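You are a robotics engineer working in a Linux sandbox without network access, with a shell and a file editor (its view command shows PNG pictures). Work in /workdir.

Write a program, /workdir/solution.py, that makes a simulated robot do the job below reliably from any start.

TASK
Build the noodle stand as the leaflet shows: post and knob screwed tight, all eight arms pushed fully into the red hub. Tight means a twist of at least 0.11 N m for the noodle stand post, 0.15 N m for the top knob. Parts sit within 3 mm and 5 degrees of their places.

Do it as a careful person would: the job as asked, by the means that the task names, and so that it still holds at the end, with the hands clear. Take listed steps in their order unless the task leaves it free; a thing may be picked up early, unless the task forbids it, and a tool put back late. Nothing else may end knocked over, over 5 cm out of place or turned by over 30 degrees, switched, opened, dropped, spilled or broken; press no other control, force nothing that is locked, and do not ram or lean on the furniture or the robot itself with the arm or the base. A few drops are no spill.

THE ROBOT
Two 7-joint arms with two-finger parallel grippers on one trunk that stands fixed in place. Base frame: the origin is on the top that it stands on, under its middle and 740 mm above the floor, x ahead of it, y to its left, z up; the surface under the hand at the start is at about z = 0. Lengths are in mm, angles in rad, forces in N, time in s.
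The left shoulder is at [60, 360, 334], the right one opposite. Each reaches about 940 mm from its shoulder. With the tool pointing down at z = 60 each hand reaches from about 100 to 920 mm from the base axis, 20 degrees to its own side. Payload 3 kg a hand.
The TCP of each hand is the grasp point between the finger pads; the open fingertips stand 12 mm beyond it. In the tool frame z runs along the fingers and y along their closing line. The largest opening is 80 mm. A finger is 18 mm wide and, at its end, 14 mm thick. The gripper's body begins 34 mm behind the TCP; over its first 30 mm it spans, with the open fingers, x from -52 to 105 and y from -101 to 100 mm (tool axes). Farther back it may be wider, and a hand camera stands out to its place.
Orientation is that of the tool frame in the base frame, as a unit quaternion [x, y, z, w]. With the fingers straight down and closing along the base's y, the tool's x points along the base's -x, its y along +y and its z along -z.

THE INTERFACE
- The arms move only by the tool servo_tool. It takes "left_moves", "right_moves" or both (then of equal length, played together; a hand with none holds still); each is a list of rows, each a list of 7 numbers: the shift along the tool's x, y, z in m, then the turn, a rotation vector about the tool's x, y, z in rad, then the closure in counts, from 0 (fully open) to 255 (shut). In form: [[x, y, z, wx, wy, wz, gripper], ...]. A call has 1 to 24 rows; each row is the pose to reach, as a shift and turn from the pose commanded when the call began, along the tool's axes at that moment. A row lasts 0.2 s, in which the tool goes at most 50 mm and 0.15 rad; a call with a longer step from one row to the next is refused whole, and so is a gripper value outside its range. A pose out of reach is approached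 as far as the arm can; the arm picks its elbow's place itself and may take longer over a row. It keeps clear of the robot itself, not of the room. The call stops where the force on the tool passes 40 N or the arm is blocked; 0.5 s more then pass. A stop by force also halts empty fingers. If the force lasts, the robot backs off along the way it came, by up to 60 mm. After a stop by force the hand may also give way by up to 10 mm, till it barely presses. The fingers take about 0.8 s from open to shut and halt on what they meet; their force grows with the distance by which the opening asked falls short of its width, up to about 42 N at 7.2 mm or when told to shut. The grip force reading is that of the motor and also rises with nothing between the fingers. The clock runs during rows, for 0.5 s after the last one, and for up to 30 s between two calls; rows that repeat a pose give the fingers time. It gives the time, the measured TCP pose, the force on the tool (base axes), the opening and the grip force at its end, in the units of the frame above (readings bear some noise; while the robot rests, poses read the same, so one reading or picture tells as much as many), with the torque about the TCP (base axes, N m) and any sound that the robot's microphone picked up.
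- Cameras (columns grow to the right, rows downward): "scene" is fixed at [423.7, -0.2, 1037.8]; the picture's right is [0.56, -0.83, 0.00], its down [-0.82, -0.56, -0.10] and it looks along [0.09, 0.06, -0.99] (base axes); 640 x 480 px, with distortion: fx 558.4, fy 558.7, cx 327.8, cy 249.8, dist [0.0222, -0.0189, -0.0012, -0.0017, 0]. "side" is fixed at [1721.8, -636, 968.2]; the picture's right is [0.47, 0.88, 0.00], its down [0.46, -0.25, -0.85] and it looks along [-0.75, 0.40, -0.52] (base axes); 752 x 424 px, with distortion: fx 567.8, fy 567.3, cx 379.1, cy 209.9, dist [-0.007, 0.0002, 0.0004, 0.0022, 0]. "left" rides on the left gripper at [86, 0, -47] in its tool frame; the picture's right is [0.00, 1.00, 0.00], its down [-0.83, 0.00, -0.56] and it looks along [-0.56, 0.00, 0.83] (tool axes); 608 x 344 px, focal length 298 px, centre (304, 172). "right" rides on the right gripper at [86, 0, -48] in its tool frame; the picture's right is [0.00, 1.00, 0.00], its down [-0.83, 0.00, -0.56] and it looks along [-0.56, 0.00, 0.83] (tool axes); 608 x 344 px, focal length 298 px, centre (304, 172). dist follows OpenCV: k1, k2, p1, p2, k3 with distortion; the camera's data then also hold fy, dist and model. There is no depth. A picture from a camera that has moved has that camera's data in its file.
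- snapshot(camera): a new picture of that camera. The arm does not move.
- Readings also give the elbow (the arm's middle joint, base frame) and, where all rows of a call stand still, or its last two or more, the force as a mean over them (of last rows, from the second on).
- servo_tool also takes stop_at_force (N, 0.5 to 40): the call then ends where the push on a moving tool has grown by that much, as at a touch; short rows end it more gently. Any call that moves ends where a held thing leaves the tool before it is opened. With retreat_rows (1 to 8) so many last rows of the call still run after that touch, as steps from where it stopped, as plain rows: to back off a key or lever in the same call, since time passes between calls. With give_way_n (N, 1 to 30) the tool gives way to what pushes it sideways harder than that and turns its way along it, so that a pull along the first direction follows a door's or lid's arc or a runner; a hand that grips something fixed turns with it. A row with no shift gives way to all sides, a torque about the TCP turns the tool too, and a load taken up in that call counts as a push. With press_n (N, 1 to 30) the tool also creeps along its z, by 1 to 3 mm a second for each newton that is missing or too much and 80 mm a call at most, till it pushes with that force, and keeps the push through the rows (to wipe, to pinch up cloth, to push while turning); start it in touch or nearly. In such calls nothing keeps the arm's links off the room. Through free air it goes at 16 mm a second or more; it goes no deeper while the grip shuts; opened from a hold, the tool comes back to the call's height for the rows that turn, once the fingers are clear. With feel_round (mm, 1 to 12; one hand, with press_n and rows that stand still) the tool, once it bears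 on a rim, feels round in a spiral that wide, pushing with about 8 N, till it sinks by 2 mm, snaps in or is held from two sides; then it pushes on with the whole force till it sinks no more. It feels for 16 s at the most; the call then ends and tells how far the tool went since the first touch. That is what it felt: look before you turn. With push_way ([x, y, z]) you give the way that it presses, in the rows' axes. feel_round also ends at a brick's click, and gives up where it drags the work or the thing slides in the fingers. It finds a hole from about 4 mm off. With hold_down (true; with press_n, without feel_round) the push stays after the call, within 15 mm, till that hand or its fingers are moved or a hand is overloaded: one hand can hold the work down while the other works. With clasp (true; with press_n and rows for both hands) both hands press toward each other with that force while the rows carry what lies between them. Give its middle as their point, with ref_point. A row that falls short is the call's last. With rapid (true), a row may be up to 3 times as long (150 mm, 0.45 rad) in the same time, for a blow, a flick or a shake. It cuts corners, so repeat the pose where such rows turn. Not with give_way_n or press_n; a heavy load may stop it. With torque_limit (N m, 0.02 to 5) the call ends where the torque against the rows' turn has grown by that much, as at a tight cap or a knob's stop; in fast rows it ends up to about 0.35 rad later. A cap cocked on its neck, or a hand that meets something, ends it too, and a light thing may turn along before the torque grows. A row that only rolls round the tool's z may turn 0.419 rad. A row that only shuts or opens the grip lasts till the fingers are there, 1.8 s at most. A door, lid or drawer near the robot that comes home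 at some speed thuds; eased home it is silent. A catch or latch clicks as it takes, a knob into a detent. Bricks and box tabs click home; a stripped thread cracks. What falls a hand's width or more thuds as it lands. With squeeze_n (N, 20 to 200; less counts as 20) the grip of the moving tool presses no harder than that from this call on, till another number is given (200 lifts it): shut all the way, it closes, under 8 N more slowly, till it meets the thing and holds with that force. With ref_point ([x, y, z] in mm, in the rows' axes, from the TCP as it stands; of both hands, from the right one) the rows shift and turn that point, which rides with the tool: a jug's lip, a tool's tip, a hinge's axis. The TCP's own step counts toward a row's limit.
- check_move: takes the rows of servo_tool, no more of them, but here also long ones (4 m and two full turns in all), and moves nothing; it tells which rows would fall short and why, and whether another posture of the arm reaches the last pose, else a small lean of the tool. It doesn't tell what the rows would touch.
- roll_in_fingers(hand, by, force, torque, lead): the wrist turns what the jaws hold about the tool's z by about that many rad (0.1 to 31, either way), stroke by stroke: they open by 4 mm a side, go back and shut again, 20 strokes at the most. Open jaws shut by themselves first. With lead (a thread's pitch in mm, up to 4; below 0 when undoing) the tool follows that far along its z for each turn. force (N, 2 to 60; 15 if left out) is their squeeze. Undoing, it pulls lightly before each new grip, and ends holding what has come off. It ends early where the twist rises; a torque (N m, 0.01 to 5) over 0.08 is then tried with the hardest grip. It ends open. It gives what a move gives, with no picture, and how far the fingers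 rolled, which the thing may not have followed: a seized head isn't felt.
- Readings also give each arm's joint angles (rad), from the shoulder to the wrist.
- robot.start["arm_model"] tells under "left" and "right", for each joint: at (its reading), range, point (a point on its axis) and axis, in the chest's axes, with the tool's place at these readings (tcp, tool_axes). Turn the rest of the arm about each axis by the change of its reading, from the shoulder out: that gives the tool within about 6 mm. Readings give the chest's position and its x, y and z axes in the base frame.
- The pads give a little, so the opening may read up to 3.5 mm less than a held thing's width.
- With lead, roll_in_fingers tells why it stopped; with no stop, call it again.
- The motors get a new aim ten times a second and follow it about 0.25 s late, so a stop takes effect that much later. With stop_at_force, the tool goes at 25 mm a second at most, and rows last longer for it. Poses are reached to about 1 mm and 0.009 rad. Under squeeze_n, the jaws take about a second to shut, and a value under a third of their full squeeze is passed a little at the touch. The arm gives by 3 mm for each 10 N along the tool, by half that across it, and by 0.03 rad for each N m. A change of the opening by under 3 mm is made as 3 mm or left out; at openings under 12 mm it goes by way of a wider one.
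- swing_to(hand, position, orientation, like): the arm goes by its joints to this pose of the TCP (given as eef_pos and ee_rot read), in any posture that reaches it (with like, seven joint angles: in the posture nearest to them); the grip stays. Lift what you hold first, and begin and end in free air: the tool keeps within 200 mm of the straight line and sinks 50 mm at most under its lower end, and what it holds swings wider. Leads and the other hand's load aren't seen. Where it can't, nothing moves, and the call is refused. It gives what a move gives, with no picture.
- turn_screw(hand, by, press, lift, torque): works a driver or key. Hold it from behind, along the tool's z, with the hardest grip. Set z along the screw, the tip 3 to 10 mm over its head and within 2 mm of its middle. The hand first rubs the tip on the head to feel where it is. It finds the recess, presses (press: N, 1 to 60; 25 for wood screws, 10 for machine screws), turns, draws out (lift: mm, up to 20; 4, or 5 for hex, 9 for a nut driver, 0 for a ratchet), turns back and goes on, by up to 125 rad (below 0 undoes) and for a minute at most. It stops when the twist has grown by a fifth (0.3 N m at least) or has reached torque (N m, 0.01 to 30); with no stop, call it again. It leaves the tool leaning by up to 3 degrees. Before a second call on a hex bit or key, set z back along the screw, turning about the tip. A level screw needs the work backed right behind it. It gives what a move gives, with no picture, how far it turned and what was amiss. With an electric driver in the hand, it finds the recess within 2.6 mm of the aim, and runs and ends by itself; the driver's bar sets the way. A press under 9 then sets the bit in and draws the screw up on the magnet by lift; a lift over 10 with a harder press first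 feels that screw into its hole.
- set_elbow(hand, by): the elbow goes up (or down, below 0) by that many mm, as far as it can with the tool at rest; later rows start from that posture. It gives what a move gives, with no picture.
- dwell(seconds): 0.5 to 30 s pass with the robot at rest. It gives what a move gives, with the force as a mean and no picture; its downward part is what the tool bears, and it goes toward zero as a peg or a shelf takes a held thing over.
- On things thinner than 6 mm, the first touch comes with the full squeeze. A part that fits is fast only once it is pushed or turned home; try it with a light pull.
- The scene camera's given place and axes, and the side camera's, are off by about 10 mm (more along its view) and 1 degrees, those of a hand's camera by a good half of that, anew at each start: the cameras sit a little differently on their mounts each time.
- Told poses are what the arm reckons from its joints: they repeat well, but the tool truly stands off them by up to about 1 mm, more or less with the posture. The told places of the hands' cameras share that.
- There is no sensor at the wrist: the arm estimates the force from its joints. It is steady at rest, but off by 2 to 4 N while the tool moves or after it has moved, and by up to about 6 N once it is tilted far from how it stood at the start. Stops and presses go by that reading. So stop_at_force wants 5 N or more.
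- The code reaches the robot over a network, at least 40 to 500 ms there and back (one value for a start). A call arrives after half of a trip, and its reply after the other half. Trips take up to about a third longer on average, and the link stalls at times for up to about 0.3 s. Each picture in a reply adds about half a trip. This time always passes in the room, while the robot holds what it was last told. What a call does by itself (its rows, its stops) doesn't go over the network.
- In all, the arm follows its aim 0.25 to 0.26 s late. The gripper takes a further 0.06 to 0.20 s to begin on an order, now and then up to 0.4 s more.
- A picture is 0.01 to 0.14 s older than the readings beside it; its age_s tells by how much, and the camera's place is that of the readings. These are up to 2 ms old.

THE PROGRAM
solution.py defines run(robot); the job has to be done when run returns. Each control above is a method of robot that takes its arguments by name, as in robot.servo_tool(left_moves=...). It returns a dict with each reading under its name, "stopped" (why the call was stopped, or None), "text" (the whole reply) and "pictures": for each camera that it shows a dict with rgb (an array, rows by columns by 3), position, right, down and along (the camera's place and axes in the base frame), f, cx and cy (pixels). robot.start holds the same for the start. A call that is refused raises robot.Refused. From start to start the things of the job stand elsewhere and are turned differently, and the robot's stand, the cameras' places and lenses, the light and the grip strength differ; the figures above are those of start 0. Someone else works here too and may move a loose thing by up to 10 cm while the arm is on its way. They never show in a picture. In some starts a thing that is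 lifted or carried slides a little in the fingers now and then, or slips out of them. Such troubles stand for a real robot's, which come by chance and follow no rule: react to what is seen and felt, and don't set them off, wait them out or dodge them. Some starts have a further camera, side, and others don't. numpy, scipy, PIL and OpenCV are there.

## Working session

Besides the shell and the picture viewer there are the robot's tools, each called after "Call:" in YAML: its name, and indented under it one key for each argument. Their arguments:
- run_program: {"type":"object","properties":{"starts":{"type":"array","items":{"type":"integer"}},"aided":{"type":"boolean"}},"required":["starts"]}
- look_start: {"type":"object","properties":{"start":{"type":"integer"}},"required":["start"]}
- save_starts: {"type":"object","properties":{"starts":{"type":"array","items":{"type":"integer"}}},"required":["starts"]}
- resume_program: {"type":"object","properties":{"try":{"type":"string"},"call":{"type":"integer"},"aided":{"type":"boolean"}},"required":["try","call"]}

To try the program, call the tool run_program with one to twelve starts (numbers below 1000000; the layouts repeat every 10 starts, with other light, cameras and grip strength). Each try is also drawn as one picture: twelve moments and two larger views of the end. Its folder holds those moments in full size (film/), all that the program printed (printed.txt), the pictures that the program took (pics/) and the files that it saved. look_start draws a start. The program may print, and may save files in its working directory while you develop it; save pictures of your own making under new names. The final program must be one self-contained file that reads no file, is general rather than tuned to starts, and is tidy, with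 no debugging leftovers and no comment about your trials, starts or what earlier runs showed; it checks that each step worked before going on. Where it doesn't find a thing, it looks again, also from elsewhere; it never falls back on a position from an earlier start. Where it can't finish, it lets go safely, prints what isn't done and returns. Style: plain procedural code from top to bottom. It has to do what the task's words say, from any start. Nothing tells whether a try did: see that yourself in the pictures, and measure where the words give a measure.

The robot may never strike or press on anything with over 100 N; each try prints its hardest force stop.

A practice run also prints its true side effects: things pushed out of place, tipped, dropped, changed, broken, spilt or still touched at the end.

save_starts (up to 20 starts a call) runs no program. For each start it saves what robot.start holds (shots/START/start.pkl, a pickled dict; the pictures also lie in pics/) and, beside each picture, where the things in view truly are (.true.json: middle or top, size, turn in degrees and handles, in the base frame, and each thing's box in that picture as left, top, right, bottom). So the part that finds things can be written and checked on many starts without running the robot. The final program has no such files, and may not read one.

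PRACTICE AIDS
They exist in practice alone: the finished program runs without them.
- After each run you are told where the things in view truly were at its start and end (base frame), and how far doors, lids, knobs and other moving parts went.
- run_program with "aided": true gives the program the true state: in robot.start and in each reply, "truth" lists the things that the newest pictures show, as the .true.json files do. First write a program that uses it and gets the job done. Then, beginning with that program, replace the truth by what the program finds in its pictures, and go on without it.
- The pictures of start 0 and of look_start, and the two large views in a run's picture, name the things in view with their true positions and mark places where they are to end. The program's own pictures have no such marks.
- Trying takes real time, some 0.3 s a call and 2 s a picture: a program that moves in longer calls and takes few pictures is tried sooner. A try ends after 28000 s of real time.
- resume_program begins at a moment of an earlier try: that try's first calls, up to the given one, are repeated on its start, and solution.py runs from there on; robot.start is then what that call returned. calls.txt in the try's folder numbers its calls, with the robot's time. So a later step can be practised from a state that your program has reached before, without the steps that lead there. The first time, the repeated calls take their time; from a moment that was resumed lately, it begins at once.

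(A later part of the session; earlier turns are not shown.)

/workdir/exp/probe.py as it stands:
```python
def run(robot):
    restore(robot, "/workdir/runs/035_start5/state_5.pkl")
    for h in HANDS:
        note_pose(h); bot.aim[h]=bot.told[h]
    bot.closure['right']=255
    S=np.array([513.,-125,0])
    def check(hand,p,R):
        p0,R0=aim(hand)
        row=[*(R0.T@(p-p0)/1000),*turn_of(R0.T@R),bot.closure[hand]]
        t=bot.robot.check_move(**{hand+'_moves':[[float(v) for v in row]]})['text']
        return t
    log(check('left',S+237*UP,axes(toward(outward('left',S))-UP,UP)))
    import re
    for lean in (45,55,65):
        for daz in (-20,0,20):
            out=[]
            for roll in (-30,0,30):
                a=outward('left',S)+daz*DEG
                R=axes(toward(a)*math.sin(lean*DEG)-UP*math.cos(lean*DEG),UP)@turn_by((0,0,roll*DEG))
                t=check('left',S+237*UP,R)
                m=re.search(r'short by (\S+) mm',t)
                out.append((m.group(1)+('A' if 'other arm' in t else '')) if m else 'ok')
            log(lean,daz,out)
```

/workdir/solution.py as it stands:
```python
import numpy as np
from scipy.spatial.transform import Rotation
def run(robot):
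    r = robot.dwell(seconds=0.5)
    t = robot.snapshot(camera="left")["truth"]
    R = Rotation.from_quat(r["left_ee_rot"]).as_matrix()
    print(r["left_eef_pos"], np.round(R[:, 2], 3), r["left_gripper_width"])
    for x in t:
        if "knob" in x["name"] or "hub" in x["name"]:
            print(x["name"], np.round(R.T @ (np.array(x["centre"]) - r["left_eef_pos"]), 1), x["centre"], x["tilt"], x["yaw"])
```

```bash
cd /workdir && cp solution.py exp/probe.py && cp final_v2.py solution.py && cat build.py && cat src/a_base.py src/b_vision.py
```

```text
"""build.py dev EXPFILE | final"""
import sys,glob,re
parts=sorted(glob.glob('/workdir/src/[a-z]_*.py'))
text='\n'.join(open(f).read().rstrip('\n')+'\n' for f in parts)
if sys.argv[1]=='dev':
    text+=open('/workdir/src/dev.py').read()+'\n\n'+open(sys.argv[2]).read()
else:
    text=''.join(l for l in text.splitlines(True) if not re.match(r'\s*(dbg|truth|checkpoint|inserted)\(',l))
open('/workdir/solution.py','w').write(text)
compile(text,'solution.py','exec'); print(len(text.splitlines()),'lines')
"""Builds the noodle stand in the leaflet's order: post, hub, knob, a cross of four arms, the other four.

Lengths are in mm and angles in rad. A pose is a place p and a matrix R whose columns are its axes.
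A part is a pose with a kind; its z axis points to the stud (post), the head (knob) or the tenon (arm).
"""
import math
from types import SimpleNamespace

import cv2
import numpy as np
from scipy.ndimage import gaussian_filter1d, map_coordinates
from scipy.spatial.transform import Rotation

UP = np.array([0.0, 0.0, 1.0])
HANDS = ("left", "right")
OTHER = {"left": "right", "right": "left"}
SIDE = {"left": 1, "right": -1}
DEG = math.pi / 180

# Measures of the parts.
BOARD_TOP, BOSS_TOP, FOOT_STUD_TOP = 9.0, 26.0, 40.0
POST_HALF, POST_STUD = 80.0, 40.0
HUB_HALF, HUB_FACE = 13.0, 29.0
KNOB_HALF = 19.0
ARM_HALF, TENON = 84.0, 18.0
POST_TOP = BOSS_TOP + 2 * POST_HALF
HUB_MIDDLE = POST_TOP + HUB_HALF
KNOB_MIDDLE = HUB_MIDDLE + HUB_HALF + KNOB_HALF
KNOB_HEAD = KNOB_MIDDLE + 6
SEAT = HUB_FACE - TENON
TIGHT = {"post": 0.11, "knob": 0.15}

# Measures of the hand.
CAMERA_IN_TOOL = np.array([86.0, 0.0, -47.0])
CAMERA_LEAN = 34.2 * DEG
PALM = 34.0
CLEAR_Z = 320.0
SHOULDER = {hand: np.array([60.0, 360.0 * SIDE[hand], 334.0]) for hand in HANDS}
MEETING = np.array([450.0, 0.0, 390.0])
STILL = (0, 0, 0, 0, 0, 0)

# The robot, its last readings and what has been found out about it and about the table.
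bot = SimpleNamespace()


class Setback(Exception):
    """A step did not work out and may be tried again."""


# ---------------------------------------------------------------- geometry

def unit(v):
    return np.asarray(v, float) / np.linalg.norm(v)


def wrap(angle, period=2 * math.pi):
    return (angle + period / 2) % period - period / 2


def toward(azimuth):
    return np.array([math.cos(azimuth), math.sin(azimuth), 0.0])


def azimuth_of(v):
    return math.atan2(v[1], v[0])


def flat(v):
    return np.array([v[0], v[1], 0.0])


def turn_by(rotvec):
    return Rotation.from_rotvec(rotvec).as_matrix()


def turn_of(R):
    return Rotation.from_matrix(R).as_rotvec()


def turn_between(a, b):
    """The shortest rotation vector that takes the unit vector a to b."""
    axis = np.cross(a, b)
    sine = np.linalg.norm(axis)
    return axis * math.atan2(sine, a @ b) / max(sine, 1e-9)


def axes(z, x):
    """Axes with the given z, and x as near to the given one as may be."""
    z = unit(z)
    x = unit(x - z * (x @ z))
    return np.column_stack([x, np.cross(z, x), z])


def pointing_down(azimuth):
    """The tool's axes with the fingers down and the camera's side toward the azimuth."""
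    return axes(-UP, toward(azimuth))


def make_part(kind, p, R):
    return SimpleNamespace(kind=kind, p=np.array(p, float), R=R, score=0.0)


def point_on(part, height):
    return part.p + part.R[:, 2] * height


def in_frame(part, p, R):
    return make_part(part.kind, R.T @ (part.p - p), R.T @ part.R)


def from_frame(part, p, R):
    return make_part(part.kind, p + R @ part.p, R @ part.R)


# ---------------------------------------------------------------- seeing

def rings(*profile, count=48, start=0.0):
    """Corner points of a convex body of revolution, from (height, radius) pairs."""
    angle = start + np.arange(count) * 2 * math.pi / count
    return np.vstack([np.column_stack([r * np.cos(angle), r * np.sin(angle), np.full(count, float(h))])
                      for h, r in profile])


HUB_CORNER = HUB_FACE / math.cos(math.pi / 8)
SHAPES = {
    "foot": [rings((3, 83), (4.5, 85), (13.6, 85), (18, 80), (21, 60), count=96)],
    "post": [rings((-80, 11.5), (-78.5, 13), (78.7, 13), (80, 11.7))],
    "hub": [rings((-13, HUB_CORNER), (13, HUB_CORNER), count=8, start=math.pi / 8)],
    "knob": [rings((-19, 11), (-3, 11)), rings((-3, 11), (0, 14.5), (2, 16), (10, 16), (13, 15.2), (19, 8.5))],
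    "arm": [rings((-84, 3.5), (-80, 6), (66, 6), count=24), rings((66, 4), (82.5, 4), (84, 2.7), count=24)],
}
# The stand is known by foot and post, later by its crown: the hub's outline and that of its top face.
SHAPES["stand"] = SHAPES["foot"] + [SHAPES["post"][0] + (BOSS_TOP + POST_HALF) * UP]
SHAPES["crown"] = SHAPES["hub"] + [SHAPES["hub"][0][8:]]
# Least and greatest length and width of a part's patch, laid on the table.
PATCH_SIZES = {"foot": (145, 215, 140, 195), "post": (135, 200, 19, 42), "hub": (46, 100, 26, 80),
               "knob": (24, 70, 22, 46), "arm": (130, 200, 6, 19)}


def make_view(picture):
    """A picture with its colours measured against the grey of the table, and its camera."""
    rgb = picture["rgb"].astype(np.float32)
    some = cv2.blur(rgb, (5, 5))[::4, ::4].reshape(-1, 3) + 1e-3
    red, green, blue = some.T
    grey = (green > 90) & (green < 225) & (abs(red / green - 0.98) < 0.11) & (abs(blue / green - 0.94) < 0.13)
    if grey.sum() > 200:
        rgb *= 180 / np.median(some[grey], axis=0)
    red, green, blue = cv2.split(rgb)
    R = np.column_stack([picture["right"], picture["down"], picture["along"]])
    return SimpleNamespace(p=np.array(picture["position"], float), R=turn_by(turn_of(R)), f=picture["f"],
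                           centre=np.array([picture["cx"], picture["cy"]]) - 0.5, rgb=rgb, hidden=[],
                           wood=green - blue + 0.15 * (red - green), red=red - 1.25 * green + 0.25 * blue)


def remounted(view, mount):
    """The view with its camera shifted (mount[:3]) and turned (mount[3:]) along its own axes."""
    return SimpleNamespace(**{**vars(view), "p": view.p + view.R @ mount[:3], "R": view.R @ turn_by(mount[3:])})


def project(view, points):
    local = (points - view.p) @ view.R
    return local[..., :2] / np.maximum(local[..., 2:], 5.0) * view.f + view.centre


def on_level(view, pixels, z):
    rays = np.column_stack([(pixels - view.centre) / view.f, np.ones(len(pixels))]) @ view.R.T
    return view.p + rays * ((z - view.p[2]) / np.minimum(rays[:, 2:], -1e-3))


def sample(image, pixels):
    return map_coordinates(image, [pixels[..., 1], pixels[..., 0]], order=1, mode="nearest")


def hull_of(pixels):
    """The convex hull of pixels: its corners' numbers, its corners and its sides' outward normals."""
    index = cv2.convexHull(pixels.astype(np.float32), returnPoints=False)[:, 0]
    corners = pixels[index]
    sides = np.roll(corners, -1, axis=0) - corners
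    normals = np.column_stack([sides[:, 1], -sides[:, 0]]) / (np.linalg.norm(sides, axis=1, keepdims=True) + 1e-9)
    return index, corners, normals


def outside(pixels, hull, margin):
    _, corners, normals = hull
    return (pixels @ normals.T - np.sum(corners * normals, axis=1)).max(axis=1) > margin


def hulls_of(part, view):
    return [hull_of(project(view, piece @ part.R.T + part.p)) for piece in SHAPES[part.kind]]


def covered(view, *parts):
    """The view without what lies before or behind the parts."""
    return SimpleNamespace(**{**vars(view), "hidden": view.hidden + [h for p in parts for h in hulls_of(p, view)]})


def outline(part, view):
    """Points on the part's outline that the view should show, their normals, and what share they are of it."""
    hulls = hulls_of(part, view)
    points, normals, total = [], [], 0
    for piece, hull in zip(SHAPES[part.kind], hulls):
        index, corners, normal = hull
        lengths = np.linalg.norm(np.roll(corners, -1, axis=0) - corners, axis=1)
        ends = np.cumsum(lengths)
        along = np.arange(0.5, ends[-1], max(2.5, ends[-1] / 600))
        side = np.searchsorted(ends, along)
        share = (1 - (ends[side] - along) / lengths[side])[:, None]
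        world = piece[index] @ part.R.T + part.p
        depth = np.maximum((world - view.p) @ view.R[:, 2], 5.0)[:, None]
        a, b = (1 - share) / depth[side], share / np.roll(depth, -1, axis=0)[side]
        point = (a * world[side] + b * np.roll(world, -1, axis=0)[side]) / (a + b)
        pixels = project(view, point)
        keep = np.ones(len(point), bool)
        for other in hulls:
            if other is not hull and part.kind != "crown":
                keep &= outside(pixels, other, 1.0)
        total += keep.sum()
        keep &= np.all((pixels > 3) & (pixels < np.array(view.wood.shape[::-1]) - 4), axis=1)
        for other in view.hidden:
            keep &= outside(pixels, other, 3.0)
        points.append(point[keep])
        normals.append(normal[side][keep])
    points = np.vstack(points)
    return points, np.vstack(normals), len(points) / max(total, 1)


def find_edges(part, view, reach):
    """Seeks the part's edge across its outline, up to reach pixels away.

    Gives the outline's points, the pixels by which the edge lies farther out, how that changes
    when a point moves, how clear each edge is (0 to 1) and the share of the outline in view.
    """
    points, normals, shown = outline(part, view)
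    steps = np.arange(-reach - 1.5, reach + 1.51, 0.25)
    lines = project(view, points)[:, None] + normals[:, None] * steps[None, :, None]
    colour = view.red if part.kind in ("hub", "crown") else view.wood
    fall = -4 * gaussian_filter1d(sample(colour, lines), 3, axis=1, order=1)
    peaks = (fall[:, 1:-1] >= fall[:, :-2]) & (fall[:, 1:-1] > fall[:, 2:])
    merit = np.where(peaks, fall[:, 1:-1] * np.exp(-(steps[1:-1] / reach) ** 2), -1.0)
    row, best = np.arange(len(points)), merit.argmax(axis=1) + 1
    before, top, after = fall[row, best - 1], fall[row, best], fall[row, best + 1]
    miss = steps[best] + 0.125 * np.clip((before - after) / np.minimum(before - 2 * top + after, -1e-6), -1, 1)
    clear = np.clip((top - 1.5) / 3.5, 0, 1) * (merit[row, best - 1] > 0)
    local = (points - view.p) @ view.R
    inward = -np.sum(normals * local[:, :2], axis=1) / local[:, 2]
    slope = (np.column_stack([normals, inward]) * view.f / local[:, 2:]) @ view.R.T
    return points, miss, slope, clear, shown


def edge_weights(miss, clear, reach):
    return clear / (1 + (miss / max(0.4, reach / 3)) ** 2)


def match(part, view):
    """The share of the part's visible outline that lies on an edge, and the share that is visible."""
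    _, miss, _, clear, shown = find_edges(part, view, 2.5)
    return (float(np.mean(clear * np.exp(-(miss / 1.2) ** 2))) if len(miss) > 8 else 0.0), shown


def fit(part, views, shift=(15, 15, 15), turn=(0.2, 0.2, 0.2), reaches=(9, 6, 4, 3, 2, 2)):
    """Moves the part till its outline lies on the edges in all views.

    shift and turn tell how far off the given pose may be, along and about the base's axes.
    """
    stiffness = np.diag(4 / (np.concatenate([shift, turn]) + 1e-5) ** 2)
    moved, fitted = np.zeros(6), make_part(part.kind, part.p, part.R)
    for reach in reaches:
        normal, pull = stiffness.copy(), -stiffness @ moved
        for view in views:
            points, miss, slope, clear, _ = find_edges(fitted, view, reach)
            J = np.hstack([slope, np.cross(points - fitted.p, slope)])
            weighted = J.T * edge_weights(miss, clear, reach)
            normal += weighted @ J
            pull += weighted @ miss
        moved += np.linalg.solve(normal, pull)
        fitted = make_part(part.kind, part.p + moved[:3], turn_by(moved[3:]) @ part.R)
    fitted.score = min(match(fitted, view)[0] for view in views)
    return fitted


# How far a fit may turn a part: about the vertical only, or not at all.
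LEVEL, FIXED = (0, 0, 0.3), (0, 0, 0)


def patches(view, kind):
    """Middles and long directions of the patches that have about the part's colour and size."""
    colour = cv2.GaussianBlur(view.red if kind == "hub" else view.wood, (0, 0), 0.7)
    shortest, longest, narrowest, widest = PATCH_SIZES[kind]
    found = []
    for level in (36, 48) if kind == "hub" else (29, 23, 36, 44):
        mask = colour > level
        if kind == "hub":
            mask &= view.wood < 0.45 * view.red
        for contour in cv2.findContours(mask.astype(np.uint8), cv2.RETR_LIST, cv2.CHAIN_APPROX_NONE)[0]:
            if len(contour) < 20:
                continue
            rim = on_level(view, contour[:, 0].astype(float), 24.0)[:, :2].astype(np.float32)
            (x, y), (length, width), angle = cv2.minAreaRect(rim)
            if length < width:
                length, width, angle = width, length, angle + 90
            middle = np.array([x, y, 0.0])
            if (shortest < length < longest and narrowest < width < widest
                    and cv2.contourArea(rim) > 0.55 * length * width
                    and all(np.linalg.norm(middle - other) > 8 for other, _ in found)):
                found.append((middle, angle * DEG))
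    return found


def brass_is_at_bottom(post, view):
    """Brass is far less blue than wood."""
    facing = axes(post.R[:, 2], view.p - post.p)
    band = np.array([(13 * math.cos(a), 13 * math.sin(a), h) for a in np.linspace(-0.9, 0.9, 9) for h in (69, 73, 77)])
    blueness = []
    for end in (-1, 1):
        pixels = project(view, (band * (1, 1, end)) @ facing.T + post.p)
        blueness.append(np.median(sample(view.rgb[..., 2], pixels) / (sample(view.rgb[..., 1], pixels) + 1)))
    return blueness[0] < blueness[1]


def best_pose(kind, middle, direction, views):
    """Tries the ways in which a part may rest on the patch of the first view and gives the one that fits best."""
    def at(z):
        return on_level(views[0], project(views[0], middle + 24 * UP)[None], z)[0]

    def lying(azimuth):
        return axes(toward(azimuth), UP)

    if kind == "foot":
        guesses = [(make_part(kind, at(11) - 11 * UP, np.eye(3)), FIXED)]
    elif kind in ("arm", "post"):
        guesses = [(make_part(kind, at(24), lying(direction + a)), (0.05, 0.05, 0.1)) for a in (0, math.pi)]
    elif kind == "hub":
        guesses = [(make_part(kind, at(20), axes(UP, toward(a * DEG))), LEVEL) for a in (0, 15, 30)]
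        guesses += [(make_part(kind, at(33), lying(direction + a * DEG)), LEVEL) for a in range(0, 180, 30)]
    else:
        guesses = [(make_part(kind, at(24), axes(z, toward(0))), FIXED) for z in (UP, -UP)]
        guesses += [(make_part(kind, at(20), lying(a * DEG)), (0.1, 0.1, 0.3)) for a in range(0, 360, 45)]
    fits = []
    for guess, turn in guesses:
        first = fit(guess, views[:1], (15, 15, 3), turn, (12, 8, 5, 3))
        fits.append(fit(first, views, (20, 20, 20), turn, (12, 9, 6, 4, 3, 2, 2)))
    part = max(fits, key=lambda one: one.score)
    if kind == "post" and not brass_is_at_bottom(part, views[0]):
        part.R = part.R * (1, -1, -1)
    return part


def detect(kind, views, least_score=0.55):
    """All parts of a kind that rest on the table or on low things and show in all views."""
    found = []
    for middle, direction in patches(views[0], kind):
        part = best_pose(kind, middle, direction, views)
        if part.score > least_score and -25 < part.p[2] < 70:
            found.append(part)
    found.sort(key=lambda part: -part.score)
    return [part for n, part in enumerate(found) if all(np.linalg.norm(part.p - q.p) > 9 for q in found[:n])]
```

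```bash
cd /workdir && cat src/c_motion.py src/d_pick.py
```

```text
# ---------------------------------------------------------------- moving

def note_pose(hand):
    R = Rotation.from_quat(bot.reading[hand + "_ee_rot"]).as_matrix()
    bot.told[hand] = np.array(bot.reading[hand + "_eef_pos"]), R


def pose(hand):
    p, R = bot.told[hand]
    return p + bot.shift[hand], R


def aim(hand):
    """The pose last commanded, from which the next rows count."""
    p, R = bot.aim[hand]
    return p + bot.shift[hand], R


def opening(hand):
    return bot.reading[hand + "_gripper_width"]


def play(hand, rows, **options):
    """Runs rows of shifts (mm) and turns along the tool's axes and tells why they stopped, if they did.

    The commanded pose is not told. It is reckoned from the rows and drawn toward the readings, which scatter.
    """
    p, R = bot.aim[hand]
    p, R = p + R @ rows[-1][:3], R @ turn_by(rows[-1][3:])
    moves = [[float(v) for v in (*np.divide(row[:3], 1000), *row[3:])] + [bot.closure[hand]] for row in rows]
    bot.reading = bot.robot.servo_tool(**{hand + "_moves": moves}, **options)
    note_pose(hand)
    shift, turn = bot.told[hand][0] - p, turn_of(R.T @ bot.told[hand][1])
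    lost = bot.reading["stopped"] or "press_n" in options or np.linalg.norm(shift) + 100 * np.linalg.norm(turn) > 4
    gain = 1.0 if lost else 0.3 if np.any(rows[-1]) else 0.0
    bot.aim[hand] = p + gain * shift, R @ turn_by(gain * turn)
    return bot.reading["stopped"]


def set_opening(hand, width):
    """Takes effect with the hand's next rows."""
    bot.closure[hand] = round(255 * (1 - min(width, 80) / 80))


def grip(hand, width):
    set_opening(hand, width)
    play(hand, [STILL])


def outward(hand, p):
    """The azimuth from the hand's shoulder to a place."""
    return azimuth_of(p - SHOULDER[hand])


def shoulder_distance(hand, p):
    return np.linalg.norm(flat(p - SHOULDER[hand]))


def wrist_middle(hand, p):
    """The azimuth of the camera's side at which the wrist can roll equally far both ways."""
    return outward(hand, p) + 135 * DEG * SIDE[hand]


def lean_and_roll(hand, p, R):
    lean = turn_between(-UP, R[:, 2])
    middle = wrist_middle(hand, p)
    return lean, middle + wrap(azimuth_of((turn_by(-lean) @ R)[:, 0]) - middle)


def roll_left(hand, way):
    """How far the wrist can still roll clockwise (way 1) or back (way -1)."""
    low, high = bot.robot.start["arm_model"][hand]["range"][6]
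    angle = bot.reading[hand + "_joint angles"][6]
    return (angle - low if way * SIDE[hand] > 0 else high - angle) - 0.2


def travel(hand, p, R, step=45, **options):
    """Moves in a line, rolling the way that the wrist can, and tells why it stopped, if it did."""
    for _ in range(5):
        p0, R0 = aim(hand)
        (lean0, roll0), (lean1, roll1) = lean_and_roll(hand, p0, R0), lean_and_roll(hand, p, R)
        turn = np.linalg.norm(lean1 - lean0) + abs(roll1 - roll0)
        count = max(1, math.ceil(np.linalg.norm(p - p0) / step), math.ceil(turn / 0.125))
        rows = []
        for share in np.arange(1, min(count, 24) + 1) / count:
            turned = turn_by(lean0 + (lean1 - lean0) * share) @ pointing_down(roll0 + (roll1 - roll0) * share)
            rows.append((*(R0.T @ (p - p0) * share), *turn_of(R0.T @ turned)))
        stopped = play(hand, rows, **options)
        if stopped or count <= 24:
            break
    return stopped


def miss_of(hand, p, R):
    """How far the tool is from a pose, with a turn counted at 100 mm from the TCP."""
    p0, R0 = pose(hand)
    return np.linalg.norm(p - p0) + 100 * np.linalg.norm(turn_of(R0.T @ R))


def move(hand, p, R=None, within=8.0, step=45):
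    R = aim(hand)[1] if R is None else R
    for _ in range(2):
        stopped = travel(hand, p, R, step)
        if stopped:
            raise Setback(f"the {hand} hand was stopped: {stopped}")
        if miss_of(hand, p, R) < within:
            return
        if "out of reach" in bot.reading["text"]:
            break
    raise Setback(f"the {hand} hand does not reach {np.round(p)}")


def can_reach(hand, p, R):
    p0, R0 = aim(hand)
    row = [float(v) for v in (*(R0.T @ (p - p0) / 1000), *turn_of(R0.T @ R))] + [bot.closure[hand]]
    return "fall short" not in bot.robot.check_move(**{hand + "_moves": [row]})["text"]


def swing(hand, p, R):
    """Goes by the joints, which takes out the twist that the arm gathers in straight moves."""
    roll = lean_and_roll(hand, p, R)[1] - wrist_middle(hand, p)
    reach = (shoulder_distance(hand, p) - 420) / 380
    bend = 1.1 - 1.8 * max(0.0, R[:, 2] @ toward(outward(hand, p)))
    like = [-SIDE[hand] * outward(hand, p), reach - 0.25, 0, 2.35 - 1.3 * reach, 0, bend, SIDE[hand] * roll - 0.785]
    told = p - bot.shift[hand]
    try:
        bot.reading = bot.robot.swing_to(hand=hand, position=told.tolist(), like=like,
                                         orientation=Rotation.from_matrix(R).as_quat().tolist())
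    except bot.robot.Refused:
        dbg("swing refused", hand, p, str(sys.exc_info()[1]))
        move(hand, p, R, within=25)
        return
    note_pose(hand)
    bot.aim[hand] = bot.told[hand]
    if miss_of(hand, p, R) > 25:
        raise Setback(f"the {hand} hand does not reach {np.round(p)}")


def rise(hand, z):
    p = aim(hand)[0]
    if p[2] < z - 3:
        too_far = max(0, shoulder_distance(hand, p) - 765)
        move(hand, flat(p) + z * UP - too_far * toward(outward(hand, p)), within=25)


def go_over(hand, p, R, z=CLEAR_Z):
    """Moves to a pose by way of a height at which nothing stands."""
    rise(hand, z)
    swing(hand, flat(p) + max(z, p[2]) * UP, R)
    if p[2] < z:
        move(hand, p, R)


def park(hand):
    place = np.array([430.0, 560.0 * SIDE[hand], CLEAR_Z])
    if np.linalg.norm(pose(hand)[0] - place) > 20:
        go_over(hand, place, pointing_down(SIDE[hand] * 90 * DEG))


def tool_pose_for(held, p, R):
    """The tool's pose that puts a held part at the given pose."""
    turned = R @ held.R.T
    return p - turned @ held.p, turned


# ---------------------------------------------------------------- looking

def finger_hulls(hand, view):
    p, R = pose(hand)
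    inner = opening(hand) / 2 + 0.5
    finger = np.array([(x, y, z) for x in (-1, 1) for y, z in ((0, 12), (14, 12), (0, -20), (24, -20))], float)
    finger = finger * (10, 1, 1) + (0, inner, 0)
    return [hull_of(project(view, (finger * (1, side, 1)) @ R.T + p)) for side in (-1, 1)]


def look(hand):
    view = make_view(bot.robot.snapshot(camera=hand)["pictures"][hand])
    bot.told[hand] = tool_pose_for(bot.camera[hand], view.p, view.R)
    view.p += bot.shift[hand]
    view = remounted(view, bot.mount[hand])
    view.hidden = finger_hulls(hand, view)
    return view


def look_from(hand, p, R):
    """A view from the pose, or from as near to it as the arm gets."""
    if miss_of(hand, p, R) > 8 and travel(hand, p, R):
        raise Setback(f"the {hand} hand was stopped: {bot.reading['stopped']}")
    return look(hand)


def look_pose(point, azimuth, elevation, distance):
    """The tool's pose whose camera faces the point from that azimuth, elevation and distance."""
    def downward(angle):
        return -toward(azimuth) * math.cos(angle) - UP * math.sin(angle)

    R = axes(downward(elevation + CAMERA_LEAN), toward(azimuth))
    return point - downward(elevation) * distance - R @ CAMERA_IN_TOOL, R


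def own_side(hand):
    """The azimuth from the foot to the hand's board."""
    return bot.front + SIDE[hand] * 90 * DEG


def mount_and_foot(views, foot):
    """Fits the camera's place on the hand, and the foot's on the table, to all views at once."""
    stiffness = np.diag(1 / np.array([10, 10, 10, 0.02, 0.02, 0.02, 30, 30, 2.0]) ** 2)
    moved = np.zeros(9)
    for reach in (30, 24, 18, 12, 9, 6, 4, 3, 2, 2, 2):
        normal, pull = stiffness.copy(), -stiffness @ moved
        for view in views:
            view = remounted(view, moved[:6])
            points, miss, slope, clear, _ = find_edges(make_part("foot", foot.p + moved[6:], foot.R), view, reach)
            J = np.hstack([-slope @ view.R, -np.cross(points - view.p, slope) @ view.R, slope])
            weighted = J.T * edge_weights(miss, clear, reach)
            normal += weighted @ J
            pull += weighted @ miss
        moved += np.linalg.solve(normal, pull)
    foot = make_part("foot", foot.p + moved[6:], foot.R)
    foot.score = min(match(foot, remounted(view, moved[:6]))[0] for view in views)
    return moved[:6], foot


def calibrate(hand, foot):
    """Finds how the hand's camera truly sits, from views all round the foot; gives the foot's place."""
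    bot.mount[hand], views = np.zeros(6), []
    for turn, elevation, distance, aside in ((0, 58, 270, 0), (70, 66, 260, 60), (0, 76, 230, -50),
                                             (-25, 34, 220, 50), (-80, 62, 240, -60), (-50, 56, 170, 0)):
        azimuth = own_side(hand) + SIDE[hand] * turn * DEG
        p, R = look_pose(foot.p + 10 * UP + aside * toward(azimuth + 90 * DEG), azimuth, elevation * DEG, distance)
        if not views:
            go_over(hand, p, R)
        views.append(look_from(hand, p, R))
        if len(views) == 1:
            foot = nearest(detect("foot", views, 0.4), foot.p, 200)
            foot = make_part("foot", on_level(views[0], project(views[0], foot.p[None]), 0)[0], foot.R)
    bot.mount[hand], foot = mount_and_foot(views, foot)
    dbg("calibrate", hand, bot.mount[hand][:3], bot.mount[hand][3:] / DEG, foot)
    if foot.score < 0.6:
        raise Setback("the views of the foot do not agree")
    return foot


def nearest(parts, p, within):
    parts = [part for part in parts if np.linalg.norm(flat(part.p - p)) < within]
    if not parts:
        raise Setback(f"nothing like the part is seen near {np.round(p[:2])}")
    return min(parts, key=lambda part: np.linalg.norm(flat(part.p - p)))


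def room_view():
    for hand in HANDS:
        park(hand)
    return make_view(bot.robot.snapshot(camera="scene")["pictures"]["scene"])

# ---------------------------------------------------------------- finding parts

def foot_in(view):
    feet = detect("foot", [view])
    if not feet:
        raise Setback("the foot is not seen")
    return on_level(view, project(view, feet[0].p[None]), 0)[0]


def survey():
    """Finds the foot and the way the boards face, and sets all cameras right by the foot."""
    view = room_view()
    foot = make_part("foot", foot_in(view), np.eye(3))
    arms = detect("arm", [view])
    bot.front = wrap(np.angle(sum(np.exp(2j * azimuth_of(arm.R[:, 2])) for arm in arms)) / 2 + 90 * DEG, math.pi)
    if bot.home is None:
        bot.home = foot.p
    for hand in HANDS:
        bot.shift[hand] = np.zeros(3)
        seen = calibrate(hand, foot)
        if hand == "left":
            foot.p = flat(seen.p)
        elif np.linalg.norm(seen.p - foot.p) > 6:
            raise Setback("the hands do not agree on the foot's place")
        bot.shift[hand] = foot.p - seen.p
        park(hand)
    view = room_view()
    bot.room_shift = foot.p - foot_in(view)
    bot.stand, bot.home = foot, bot.home + bot.room_shift
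    note_hints(view)
    dbg("survey", bot.front / DEG, bot.stand, bot.shift, bot.room_shift, bot.home)


def note_hints(view):
    """Notes where the room's camera shows things like the parts; far behind the foot there are only prints."""
    for kind in ("post", "hub", "knob", "arm"):
        places = [on_level(view, project(view, part.p[None]), 24)[0] + bot.room_shift
                  for part in detect(kind, [view], 0.45)]
        bot.hints[kind] = [p for p in places if (p - bot.home) @ toward(bot.front) > -260]


def hand_for(p):
    return "left" if (p - bot.stand.p) @ toward(own_side("left")) > 0 else "right"


def is_doubtful(p):
    """Whether what seems a part may be a print on the leaflet or a piece of the stand."""
    return (p - bot.home) @ toward(bot.front) < -195 or np.linalg.norm(flat(p - bot.stand.p)) < 95


def urgency(p):
    """Orders places: doubtful ones last, tight spots first, then hand by hand from the stand outward."""
    hand = hand_for(p)
    return is_doubtful(p), cramp(hand, p) == 0, SIDE[hand], np.linalg.norm(flat(p - bot.stand.p))


def look_round(hand, p):
    """Two views of a place from a safe height."""
    views = []
    for turn in (-30, 30):
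        turn += 8 * bot.variation + (45 if shoulder_distance(hand, p) < 520 else 135)
        place = look_pose(p, outward(hand, p) + SIDE[hand] * turn * DEG, 58 * DEG, 360)
        if not views:
            go_over(hand, *place)
        views.append(look_from(hand, *place))
    return views


def likely_places(kind):
    """Where to look for a part: where it was seen, where the room's camera shows it now, then all round the stand."""
    for anew in (False, True):
        if anew:
            note_hints(room_view())
        bot.hints[kind].sort(key=urgency)
        while bot.hints[kind] and (anew or not is_doubtful(bot.hints[kind][0])):
            yield bot.hints[kind].pop(0)
    for ahead, aside in ((0, 240), (0, -240), (130, 60), (130, -60), (-130, 100), (-130, -100), (0, 420), (0, -420)):
        yield flat(bot.stand.p) + ahead * toward(bot.front) + aside * toward(own_side("left")) + 20 * UP


def seek(kind):
    """Finds a loose part of the kind; gives the hand for it, the part and the views that show it."""
    for p in likely_places(kind):
        hand = hand_for(p)
        park(OTHER[hand])
        views = look_round(hand, p)
        parts = detect(kind, views) or detect(kind, views[::-1])
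        dbg("seek", p, parts)
        if parts:
            part = min(parts, key=lambda one: np.linalg.norm(one.p - p))
            return hand_for(part.p), part, views
    raise Setback(f"no loose {kind} is to be seen")


# ---------------------------------------------------------------- taking parts

def is_lying(part):
    return abs(part.R[2, 2]) < 0.7


def cramp(hand, p):
    """How far the tool has to lean toward the shoulder at a place that lies too near it."""
    return max(0.0, 320 - shoulder_distance(hand, p)) / 3.8 * DEG


def grip_pose(hand, part):
    """The tool's pose that takes the part from above, and the opening for it."""
    axis = part.R[:, 2]
    if part.kind in ("arm", "post"):
        along, width = (-36, 28) if part.kind == "arm" else (0, 46)
        if part.kind == "arm" and cramp(hand, point_on(part, along)) > 0:
            along = 28
        p, R = point_on(part, along), axes(axis * axis[2] - UP, -axis)
        ground = 0.0 if p[2] < (10.5 if part.kind == "arm" else 17.5) else BOARD_TOP
        p[2] = max(p[2], ground + 15 + max(0, bot.shift[hand][2]) + 9 * math.sin(cramp(hand, p)))
    else:
        side = outward(hand, part.p) + math.pi if cramp(hand, part.p) > 0 else bot.front
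        if part.kind == "hub":
            p, width = part.p + 3 * UP, 76
            side += wrap(azimuth_of(part.R[:, 0]) - side, 45 * DEG)
        else:
            p, width = part.p + (7 if axis[2] > 0 else 16) * UP, 54
        R = pointing_down(side)
    lean = cramp(hand, p) * np.sign(-R[:, 0] @ toward(outward(hand, p)))
    return p, R @ turn_by((0, lean, 0)), width


def refit(part, views):
    turn = (0.1, 0.1, 0.1) if is_lying(part) else LEVEL if part.kind == "hub" else FIXED
    return fit(part, views, (8, 8, 8), turn, (9, 6, 4, 3, 2, 2))


def take(hand, part, views):
    """Comes down on a part, checking its place on the way, grips it and lifts it off."""
    for height in (120, 45):
        p, R, width = grip_pose(hand, part)
        set_opening(hand, width)
        if height > 100:
            go_over(hand, p + height * UP, R)
        move(hand, p + height * UP, R)
        views = views[-2:] + [look(hand)]
        part = refit(part, views)
        dbg("take", height, part)
        if part.score < 0.5:
            raise Setback(f"the {part.kind} is no longer where it was")
    p, R, width = grip_pose(hand, part)
    move(hand, p + 24 * UP, R)
    if travel(hand, p, R, step=3, stop_at_force=7) and pose(hand)[0][2] > p[2] + 5:
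        raise Setback(f"something lies in the way beside the {part.kind}")
    move(hand, pose(hand)[0] + UP if bot.reading["stopped"] else p, R)
    close_on(hand, part)
    rise(hand, 70)
    see_held(hand)


GRIP_WIDTHS = {"foot": (3, 14), "post": (22, 28), "hub": (54, 60), "knob": (18, 34), "arm": (7.5, 13.5)}


def has_grip(hand, kind):
    least, most = GRIP_WIDTHS[kind]
    return bot.closure[hand] == 255 and least < opening(hand) < most


def check_grip(hand, kind):
    if not has_grip(hand, kind):
        raise Setback(f"the {hand} hand does not hold the {kind}")


def close_on(hand, part):
    """Shuts the fingers, which draw the part to their middle, and notes its pose in the tool's axes."""
    grip(hand, 0)
    check_grip(hand, part.kind)
    held = in_frame(part, *pose(hand))
    held.p[1] -= point_on(held, -held.p @ held.R[:, 2])[1]
    if part.kind == "arm":
        held.p[1], held.R = 0.0, axes(held.R[:, 2] * (1, 0, 1), held.R[:, 0])
    bot.held[hand] = held


def let_go(hand, width):
    grip(hand, width)
    bot.held[hand] = None


def carried(hand):
    """The held part in the base frame."""
    return from_frame(bot.held[hand], *pose(hand))


def in_tool_axes(view, hand):
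    p, R = pose(hand)
    return SimpleNamespace(**{**vars(view), "p": R.T @ (view.p - p), "R": R.T @ view.R})


def held_pose(hand, views, sideways):
    """Measures how a part now lies in the fingers: it may have slid along the pads or tipped between them."""
    held, best = bot.held[hand], None
    check_grip(hand, held.kind)
    for tip in (0, 4, -4, 8, -8, 13, -13):
        guess = from_frame(held, np.zeros(3), turn_by((0, tip * DEG, 0)))
        seen = fit(guess, views, (4, sideways, 4), (0.02, 0.1, 0.02), (14, 10, 7, 5, 3, 2, 2))
        best = seen if best is None or seen.score > best.score + 0.03 else best
        if best.score > 0.7:
            break
    dbg("held", held, "->", best, in_truth(hand))
    return best


def fit_held(hand, views, sideways):
    held = held_pose(hand, views, sideways)
    if held.score < 0.4:
        raise Setback(f"the {held.kind} is not seen in the {hand} hand")
    bot.held[hand] = held


def see_held(hand):
    fit_held(hand, [in_tool_axes(look(hand), hand)], 1)


def carry_pose(hand, p, way, R):
    """The tool's pose, leaned from R no more than need be, with the held part at p and its z along the way."""
    held = bot.held[hand]
    return tool_pose_for(held, p, turn_by(turn_between(R @ held.R[:, 2], way)) @ R @ held.R)


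# ---------------------------------------------------------------- from hand to hand

def withdraw(hand, width, distance=70):
    let_go(hand, width)
    p, R = pose(hand)
    move(hand, p - distance * R[:, 2], within=25)


def see_offered(taker):
    part = fit(carried(OTHER[taker]), [look(taker)], (3, 3, 3), (0.03, 0.03, 0.03))
    dbg("offered", carried(OTHER[taker]), "->", part)
    truth(part.kind)
    check_grip(OTHER[taker], part.kind)
    if part.score < 0.3:
        raise Setback(f"the {part.kind} is not seen between the hands")
    return part


def pass_post(giver):
    """Stands the post upright in the air and takes it by its top with the other hand, the stud against the palm."""
    taker = OTHER[giver]
    middle = bot.stand.p + 30 * toward(own_side(giver)) + 190 * UP
    level = axes(toward(own_side(taker)), -UP)
    rise(giver, 150)
    move(giver, *carry_pose(giver, middle, UP, level))
    see_held(giver)
    move(giver, *carry_pose(giver, middle, UP, level))
    R = pointing_down(own_side(taker))
    set_opening(taker, 50)
    go_over(taker, point_on(carried(giver), POST_HALF + POST_STUD + 30), R, 340)
    post = see_offered(taker)
    R = axes(-post.R[:, 2], R[:, 0])
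    top = point_on(post, POST_HALF + POST_STUD - PALM)
    move(taker, top + 8 * post.R[:, 2], R)
    travel(taker, top - 4 * post.R[:, 2], R, step=1.5, stop_at_force=5)
    close_on(taker, post)
    bot.held[taker].p[2] = POST_HALF + POST_STUD - PALM
    withdraw(giver, 60, 90)
    park(giver)


def pass_across(giver):
    """Passes a part between hands that face each other: an arm goes by its butt end, a knob by its head."""
    taker = OTHER[giver]
    way, ahead = np.array([0.0, SIDE[giver], 0.0]), toward(0)
    park(taker)
    rise(giver, CLEAR_Z)
    swing(giver, MEETING + 100 * way, pointing_down(0))
    move(giver, MEETING, axes(-way, ahead))
    see_held(giver)

    def grip_on(part):
        axis = part.R[:, 2]
        if part.kind == "knob":
            return point_on(part, 8), axes(-axis, -UP)
        return point_on(part, -38), axes(way - axis * (axis @ way), -axis)

    set_opening(taker, 56)
    p, R = grip_on(carried(giver))
    swing(taker, p - 200 * way, pointing_down(0 if bot.held[giver].kind == "arm" else azimuth_of(-way)))
    move(taker, p - 50 * R[:, 2], R)
    part = see_offered(taker)
    p, R = grip_on(part)
    move(taker, p - 25 * R[:, 2], R)
    move(taker, p, R, within=3, step=10)
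    close_on(taker, part)
    withdraw(giver, 56)
    for hand in (giver, taker):
        move(hand, MEETING + 200 * SIDE[hand] * toward(90 * DEG), pointing_down(0), within=25)
    park(giver)
    swing(taker, MEETING + 300 * SIDE[taker] * toward(90 * DEG), pointing_down(SIDE[taker] * 90 * DEG))
    see_held(taker)


def is_ready(held):
    """Whether a part lies in the fingers so that it can be mounted."""
    if held.kind == "arm":
        return held.p[0] < -20 and held.R[0, 2] < -0.9
    return held.kind == "hub" or held.R[2, 2] < -0.6


def fetch(kind):
    """Gets a part of the kind into a hand, gripped so that it can be mounted, and gives that hand."""
    hand = next((hand for hand in HANDS if bot.held[hand]), None)
    if hand is None:
        hand, part, views = seek(kind)
        park(OTHER[hand])
        make_room(hand, part)
        take(hand, part, views)
    if is_ready(bot.held[hand]):
        return hand
    if kind == "post":
        pass_post(hand)
    else:
        pass_across(hand)
    return OTHER[hand]
```

```bash
cd /workdir && cat src/e_post.py src/g_main.py
```

```text
# ---------------------------------------------------------------- watching the stand

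def on_stand(kind, z):
    return make_part(kind, flat(bot.stand.p) + z * UP, np.eye(3))


def offsets(spacing, radius):
    """Level offsets that cover a disc, ring by ring from its middle."""
    yield np.zeros(3)
    for ring in range(1, int(radius / spacing) + 1):
        for n in range(6 * ring):
            yield ring * spacing * toward((n + 0.5) * 60 * DEG / ring)


def see_stand(view, radius=12):
    """Measures the stand by its foot, its foot and post, or its crown, seeking up to radius from where it was."""
    was, best = bot.stand, None
    spacing = 14 * np.linalg.norm(was.p - view.p) / view.f
    turns, give, enough = ((0, 15, -15), LEVEL, 0.55) if was.kind == "crown" else ((0,), FIXED, 0.7)
    for offset in offsets(spacing, radius):
        for turn in turns:
            seen = make_part(was.kind, was.p + offset, turn_by(turn * DEG * UP) @ was.R)
            for reaches in ((14, 9, 6), (4, 3, 2, 2)):
                knob = make_part("knob", flat(seen.p) + KNOB_MIDDLE * UP, np.eye(3))
                shown = covered(view, knob) if "knob" in bot.placed else view
                seen = fit(seen, [shown], (spacing, spacing, 0.3), give, reaches)
            best = seen if best is None or seen.score > best.score else best
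        if best.score > enough:
            break
    dbg("stand", best)
    if best.score < 0.42:
        raise Setback("the stand is not where it was")
    yaw = azimuth_of(was.R[:, 0])
    best.R = axes(UP, toward(yaw + wrap(azimuth_of(best.R[:, 0]) - yaw, 45 * DEG)))
    best.p[2] = was.p[2]
    bot.stand = best


def look_over(hand, turn=90):
    """Looks down on the whole stand from the hand's side and measures it."""
    target = flat(bot.stand.p) + (HUB_MIDDLE if "post" in bot.placed else 120) * UP
    turn = max(turn, (shoulder_distance(hand, target) - 600) / 2)
    azimuth = outward(hand, target) + SIDE[hand] * (turn + 45 + 10 * bot.variation) * DEG
    go_over(hand, *look_pose(target, azimuth, 56 * DEG, 330))
    view = look(hand)
    see_stand(view, 120)
    return view


def height_error(hand, kind, z):
    """How far a part on the stand sits above its place, from two sides; None if it is not there."""
    views = [look_over(hand, turn) for turn in (40, 130)]
    seen = fit(on_stand(kind, z), views, (2, 2, 10), LEVEL if kind == "hub" else FIXED)
    dbg("height", seen, seen.p[2] - z)
    truth(kind)
    return seen.p[2] - z if seen.score > 0.3 else None


def turn_stand(hand, angle):
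    """Turns the stand by its top, clockwise so that no thread loosens, and draws it to where it first stood."""
    top, z = ("knob", KNOB_HEAD) if "knob" in bot.placed else ("foot", FOOT_STUD_TOP + 1)
    angle = min(angle, 110 * DEG)
    set_opening(hand, 70)
    azimuth = outward(hand, bot.stand.p) + SIDE[hand] * 100 * DEG + angle
    go_over(hand, flat(bot.stand.p) + max(z + 30, 150) * UP, pointing_down(azimuth))
    see_stand(look(hand))
    move(hand, flat(bot.stand.p) + z * UP)
    grip(hand, 0)
    check_grip(hand, top)
    back = np.clip(flat(bot.home - bot.stand.p), -100, 100)
    x, y, _ = back @ aim(hand)[1]
    shares = np.linspace(0, 1, math.ceil(max(angle / 0.1, np.linalg.norm(back) / 7, 1)) + 1)
    stopped = play(hand, [(x * s, y * s, -1.5, 0, 0, angle * s) for s in shares] + [(x, y, 0, 0, 0, angle)] * 2)
    grip(hand, 70)
    bot.stand.p[:2], bot.stand.R = pose(hand)[0][:2], turn_by(-angle * UP) @ bot.stand.R
    if stopped:
        bot.home = bot.stand.p.copy()
    rise(hand, CLEAR_Z)


def bring_back():
    """If someone has moved the stand, a free hand draws it back to where both hands reach it well."""
    distances = {hand: shoulder_distance(hand, bot.stand.p) for hand in HANDS if not bot.held[hand]}
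    hand = min(distances, key=distances.get)
    if np.linalg.norm(flat(bot.home - bot.stand.p)) > 25 and distances[hand] < 770:
        park(OTHER[hand])
        turn_stand(hand, 0.0)
        park(hand)


# ---------------------------------------------------------------- post, hub and knob

def turn_about(hand, point, angle, step, **options):
    """Turns the tool clockwise about the vertical through a point and tells why it stopped, if it did."""
    p, R = aim(hand)
    count = math.ceil(abs(angle) / step - 1e-6)
    turns = [-UP * angle * (n + 1) / count for n in range(count)]
    rows = [(*(R.T @ (turn_by(turn) - np.eye(3)) @ (p - point)), *(R.T @ turn)) for turn in turns]
    return play(hand, rows, **options)


def downward(hand, force):
    """The options with which a leaning tool presses straight down."""
    return {"press_n": force, "push_way": (aim(hand)[1].T @ -UP).tolist()}


def lower_onto(hand, half, stud_top):
    """Slides the held part, whose bottom lies half below its middle, a little way over the stud."""
    kind = bot.held[hand].kind
    R = pointing_down(own_side(hand) if kind == "hub" else wrist_middle(hand, bot.stand.p) + 140 * DEG)

    def over(height, offset=np.zeros(3)):
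        return carry_pose(hand, flat(bot.stand.p + offset) + (stud_top + half + height) * UP, UP, R)

    def see_below():
        view = look(hand)
        view.hidden += hulls_of(carried(hand), view)
        see_stand(view, 30)

    go_over(hand, *over(25), z=over(25)[0][2])
    see_below()
    gripped = bot.held[hand]
    for offset in [np.zeros(3), *offsets(1.2, 2.5)]:
        bot.held[hand] = gripped
        see_held(hand)
        move(hand, *over(8, offset))
        see_below()
        move(hand, *over(2.5, offset))
        play(hand, [STILL] * 12, **downward(hand, 6))
        check_grip(hand, kind)
        bottom = point_on(carried(hand), -half)
        dbg("peck", offset, bottom - flat(bot.stand.p))
        if bottom[2] < stud_top - 3.2:
            return
        rise(hand, over(14)[0][2])
    raise Setback(f"the {kind} does not go over the stud")


def level_tool(hand):
    return pointing_down(azimuth_of(aim(hand)[1][:, 0]))


def roll(hand, angle, step, **options):
    count = min(24, math.ceil(abs(angle) / step))
    return play(hand, [(0, 0, 0, 0, 0, angle * (n + 1) / count) for n in range(count)], **options)


def let_go_of_twist(hand):
    """Opens the fingers and gives the twist that they bore; the arm rests, so its reading's error drops out."""
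    twist = bot.reading[hand + "_wrist_torque"][2]
    let_go(hand, opening(hand) + 12)
    return twist - bot.reading[hand + "_wrist_torque"][2]


def start_thread(hand):
    """Turns the held part onto its stud and lets go; gives the height at which to grip it again."""
    kind = bot.held[hand].kind
    for _ in range(2):
        turn_about(hand, from_frame(bot.held[hand], *aim(hand)).p, min(2.8, roll_left(hand, 1)), 0.14,
                   **downward(hand, 6))
    bot.stand.p[:2] = carried(hand).p[:2]
    dbg("started", carried(hand))
    let_go_of_twist(hand)
    bot.placed.add(kind)
    return pose(hand)[0][2] + 1.5


def screw_home(hand, kind, z, lowest):
    """Turns a part, stroke by stroke, till it bears a tight thread's twist by more than the readings scatter.

    Each stroke ends slowly and with a firm push, which keeps the foot from turning along. The palm gives that push
    on the post's stud. On the knob only the pads give it, and they would work off it if they slipped for long.
    """
    twists, idle_forces = [], []
    for _ in range(24):
        move(hand, flat(bot.stand.p) + (z + 14) * UP, level_tool(hand), within=15)
        roll(hand, -min(1.2 if twists else 6, roll_left(hand, -1)), 0.35)
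        idle_forces.append(bot.reading[hand + "_contact_force"][2])
        move(hand, flat(bot.stand.p) + z * UP, level_tool(hand))
        grip(hand, 0)
        check_grip(hand, kind)
        pushes = (9, 14) if kind == "post" else (2, bot.reading[hand + "_finger_force"] / 5)
        light, firm = np.clip(np.add(pushes, np.mean(idle_forces)), 1, 30).tolist()
        if not twists:
            roll(hand, roll_left(hand, 1) - 0.3, 0.2, press_n=light, torque_limit=0.4)
            check_grip(hand, kind)
        roll(hand, 0.27, 0.045, press_n=firm)
        check_grip(hand, kind)
        z = max(lowest, z - 1.0, pose(hand)[0][2] + 0.5)
        twist = let_go_of_twist(hand)
        twists = twists[-5:] + [twist] if twist > 0.07 else []
        dbg("twist", twist, z, firm)
        if len(twists) >= 3 and np.mean(twists) > TIGHT[kind] + 0.06 / math.sqrt(len(twists)):
            rise(hand, CLEAR_Z)
            return
    raise Setback(f"the {kind} does not get tight")


def screw_on(kind, half, middle, stud_top, grip_z):
    """Mounts the post or the knob; one that already sits on its stud is only screwed on."""
    hand = "left"
    error = height_error(hand, kind, middle) if kind in bot.placed else None
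    if error is None:
        bot.placed.discard(kind)
        hand = fetch(kind)
        lower_onto(hand, half, stud_top)
        z = start_thread(hand)
    else:
        z = grip_z + max(error, 0) + 1.5
        set_opening(hand, 60)
        go_over(hand, flat(bot.stand.p) + (z + 4) * UP, pointing_down(wrist_middle(hand, bot.stand.p)))
    screw_home(hand, kind, z, grip_z + 1.5)
    error = height_error(hand, kind, middle)
    if error is None or error > 1.6:
        raise Setback(f"the {kind} is not screwed down")


def mount_post():
    if "post" not in bot.placed:
        bring_back()
    screw_on("post", POST_HALF, BOSS_TOP + POST_HALF, FOOT_STUD_TOP, POST_TOP + POST_STUD - PALM)
    bot.stand.kind = "stand"


def mount_hub():
    hand = "left"
    if "hub" not in bot.placed:
        hand = fetch("hub")
        lower_onto(hand, HUB_HALF, POST_TOP + POST_STUD)
        p, R = aim(hand)
        travel(hand, p + (HUB_MIDDLE + 3 - carried(hand).p[2]) * UP, R, step=4, stop_at_force=7)
        play(hand, [STILL] * 6, **downward(hand, 6))
        let_go(hand, 76)
        bot.placed.add("hub")
        rise(hand, CLEAR_Z)
    error = height_error(hand, "hub", HUB_MIDDLE)
    if error is None:
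        bot.placed.discard("hub")
    if error is None or error > 2.5:
        raise Setback("the hub does not sit on the post")
    bot.stand = on_stand("crown", HUB_MIDDLE)


def mount_knob():
    screw_on("knob", KNOB_HALF, KNOB_MIDDLE, POST_TOP + POST_STUD, KNOB_HEAD)

# ---------------------------------------------------------------- the job

def wake(robot):
    bot.robot, bot.reading = robot, robot.start
    bot.closure, bot.shift, bot.mount, bot.told, bot.aim, bot.camera, bot.held = {}, {}, {}, {}, {}, {}, {}
    bot.stand, bot.home, bot.placed, bot.arms, bot.pushed_again, bot.hints = None, None, set(), {}, set(), {}
    for hand in HANDS:
        bot.closure[hand], bot.shift[hand], bot.mount[hand], bot.held[hand] = 0, np.zeros(3), np.zeros(6), None
        note_pose(hand)
        bot.aim[hand] = bot.told[hand]
        view = make_view(robot.start["pictures"][hand])
        bot.camera[hand] = in_frame(make_part("camera", view.p, view.R), *bot.told[hand])


def clear_hands():
    """Draws both hands back and parks them; only a loose part stays in the fingers."""
    for hand in HANDS:
        if bot.held[hand] and (bot.held[OTHER[hand]] or not has_grip(hand, bot.held[hand].kind)):
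            bot.held[hand] = None
    for hand in sorted(HANDS, key=lambda one: bot.held[one] is None):
        if not bot.held[hand]:
            grip(hand, max(opening(hand) + 14, 30))
        p, R = aim(hand)
        if p[2] < CLEAR_Z - 10 or R[2, 2] > -0.7:
            travel(hand, p - 40 * R[:, 2], R)
    for hand in sorted(HANDS, key=lambda one: -pose(one)[1][2, 2] < 0.9):
        park(hand)


def put_down(hand):
    """Lowers a held part onto the hand's board, or as near to it as it touches down, and lets go."""
    part, R = bot.held[hand], level_tool(hand)
    depth = max((piece @ part.R.T + part.p)[:, 2].max() for piece in SHAPES[part.kind])
    p = flat(bot.stand.p) + 310 * toward(own_side(hand)) + (max(depth, 12) + 10) * UP
    go_over(hand, p + 45 * UP, R)
    travel(hand, p, R, step=3, stop_at_force=5)
    let_go(hand, opening(hand) + 16)


def persist(step):
    """Runs a step till it works out, looking at the stand anew and from other sides after each setback."""
    for attempt, variation in enumerate((0, 1, -1, 2, -2, 0, 1)):
        bot.variation = variation
        try:
            if attempt:
                clear_hands()
            if attempt and bot.stand and step is not leave:
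                (count_arms if "knob" in bot.placed else look_over)("right" if bot.held["left"] else "left")
                clear_hands()
            return step()
        except (Setback, bot.robot.Refused, np.linalg.LinAlgError, cv2.error) as trouble:
            dbg("SETBACK", step.__name__, trouble)
            print(f"setback: {trouble}")
    raise Setback("no attempt worked out")


def mount_arms():
    for _ in range(20):
        if len(bot.arms) < 8:
            persist(mount_arm)
            checkpoint(4 + len(bot.arms))
        elif persist(check_arms):
            return
    raise Setback("the arms do not stay in")


def leave():
    """Ends with both hands empty and clear of the stand."""
    clear_hands()
    for hand in HANDS:
        if bot.held[hand]:
            put_down(hand)
            park(hand)


def run(robot):
    wake(robot)
    undone = ["finding the foot", "post", "hub", "knob", "arms"]
    try:
        for step in (survey, mount_post, mount_hub, mount_knob):
            persist(step)
            undone.pop(0)
            checkpoint(5 - len(undone))
        mount_arms()
        print("the stand is built")
    except Setback:
        print(f"not done: {', '.join(undone)} ({len(bot.arms)} of 8 arms are in)")
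    try:
        persist(leave)
    except Setback:
        print("not done: clearing the hands")
    checkpoint(13)
```

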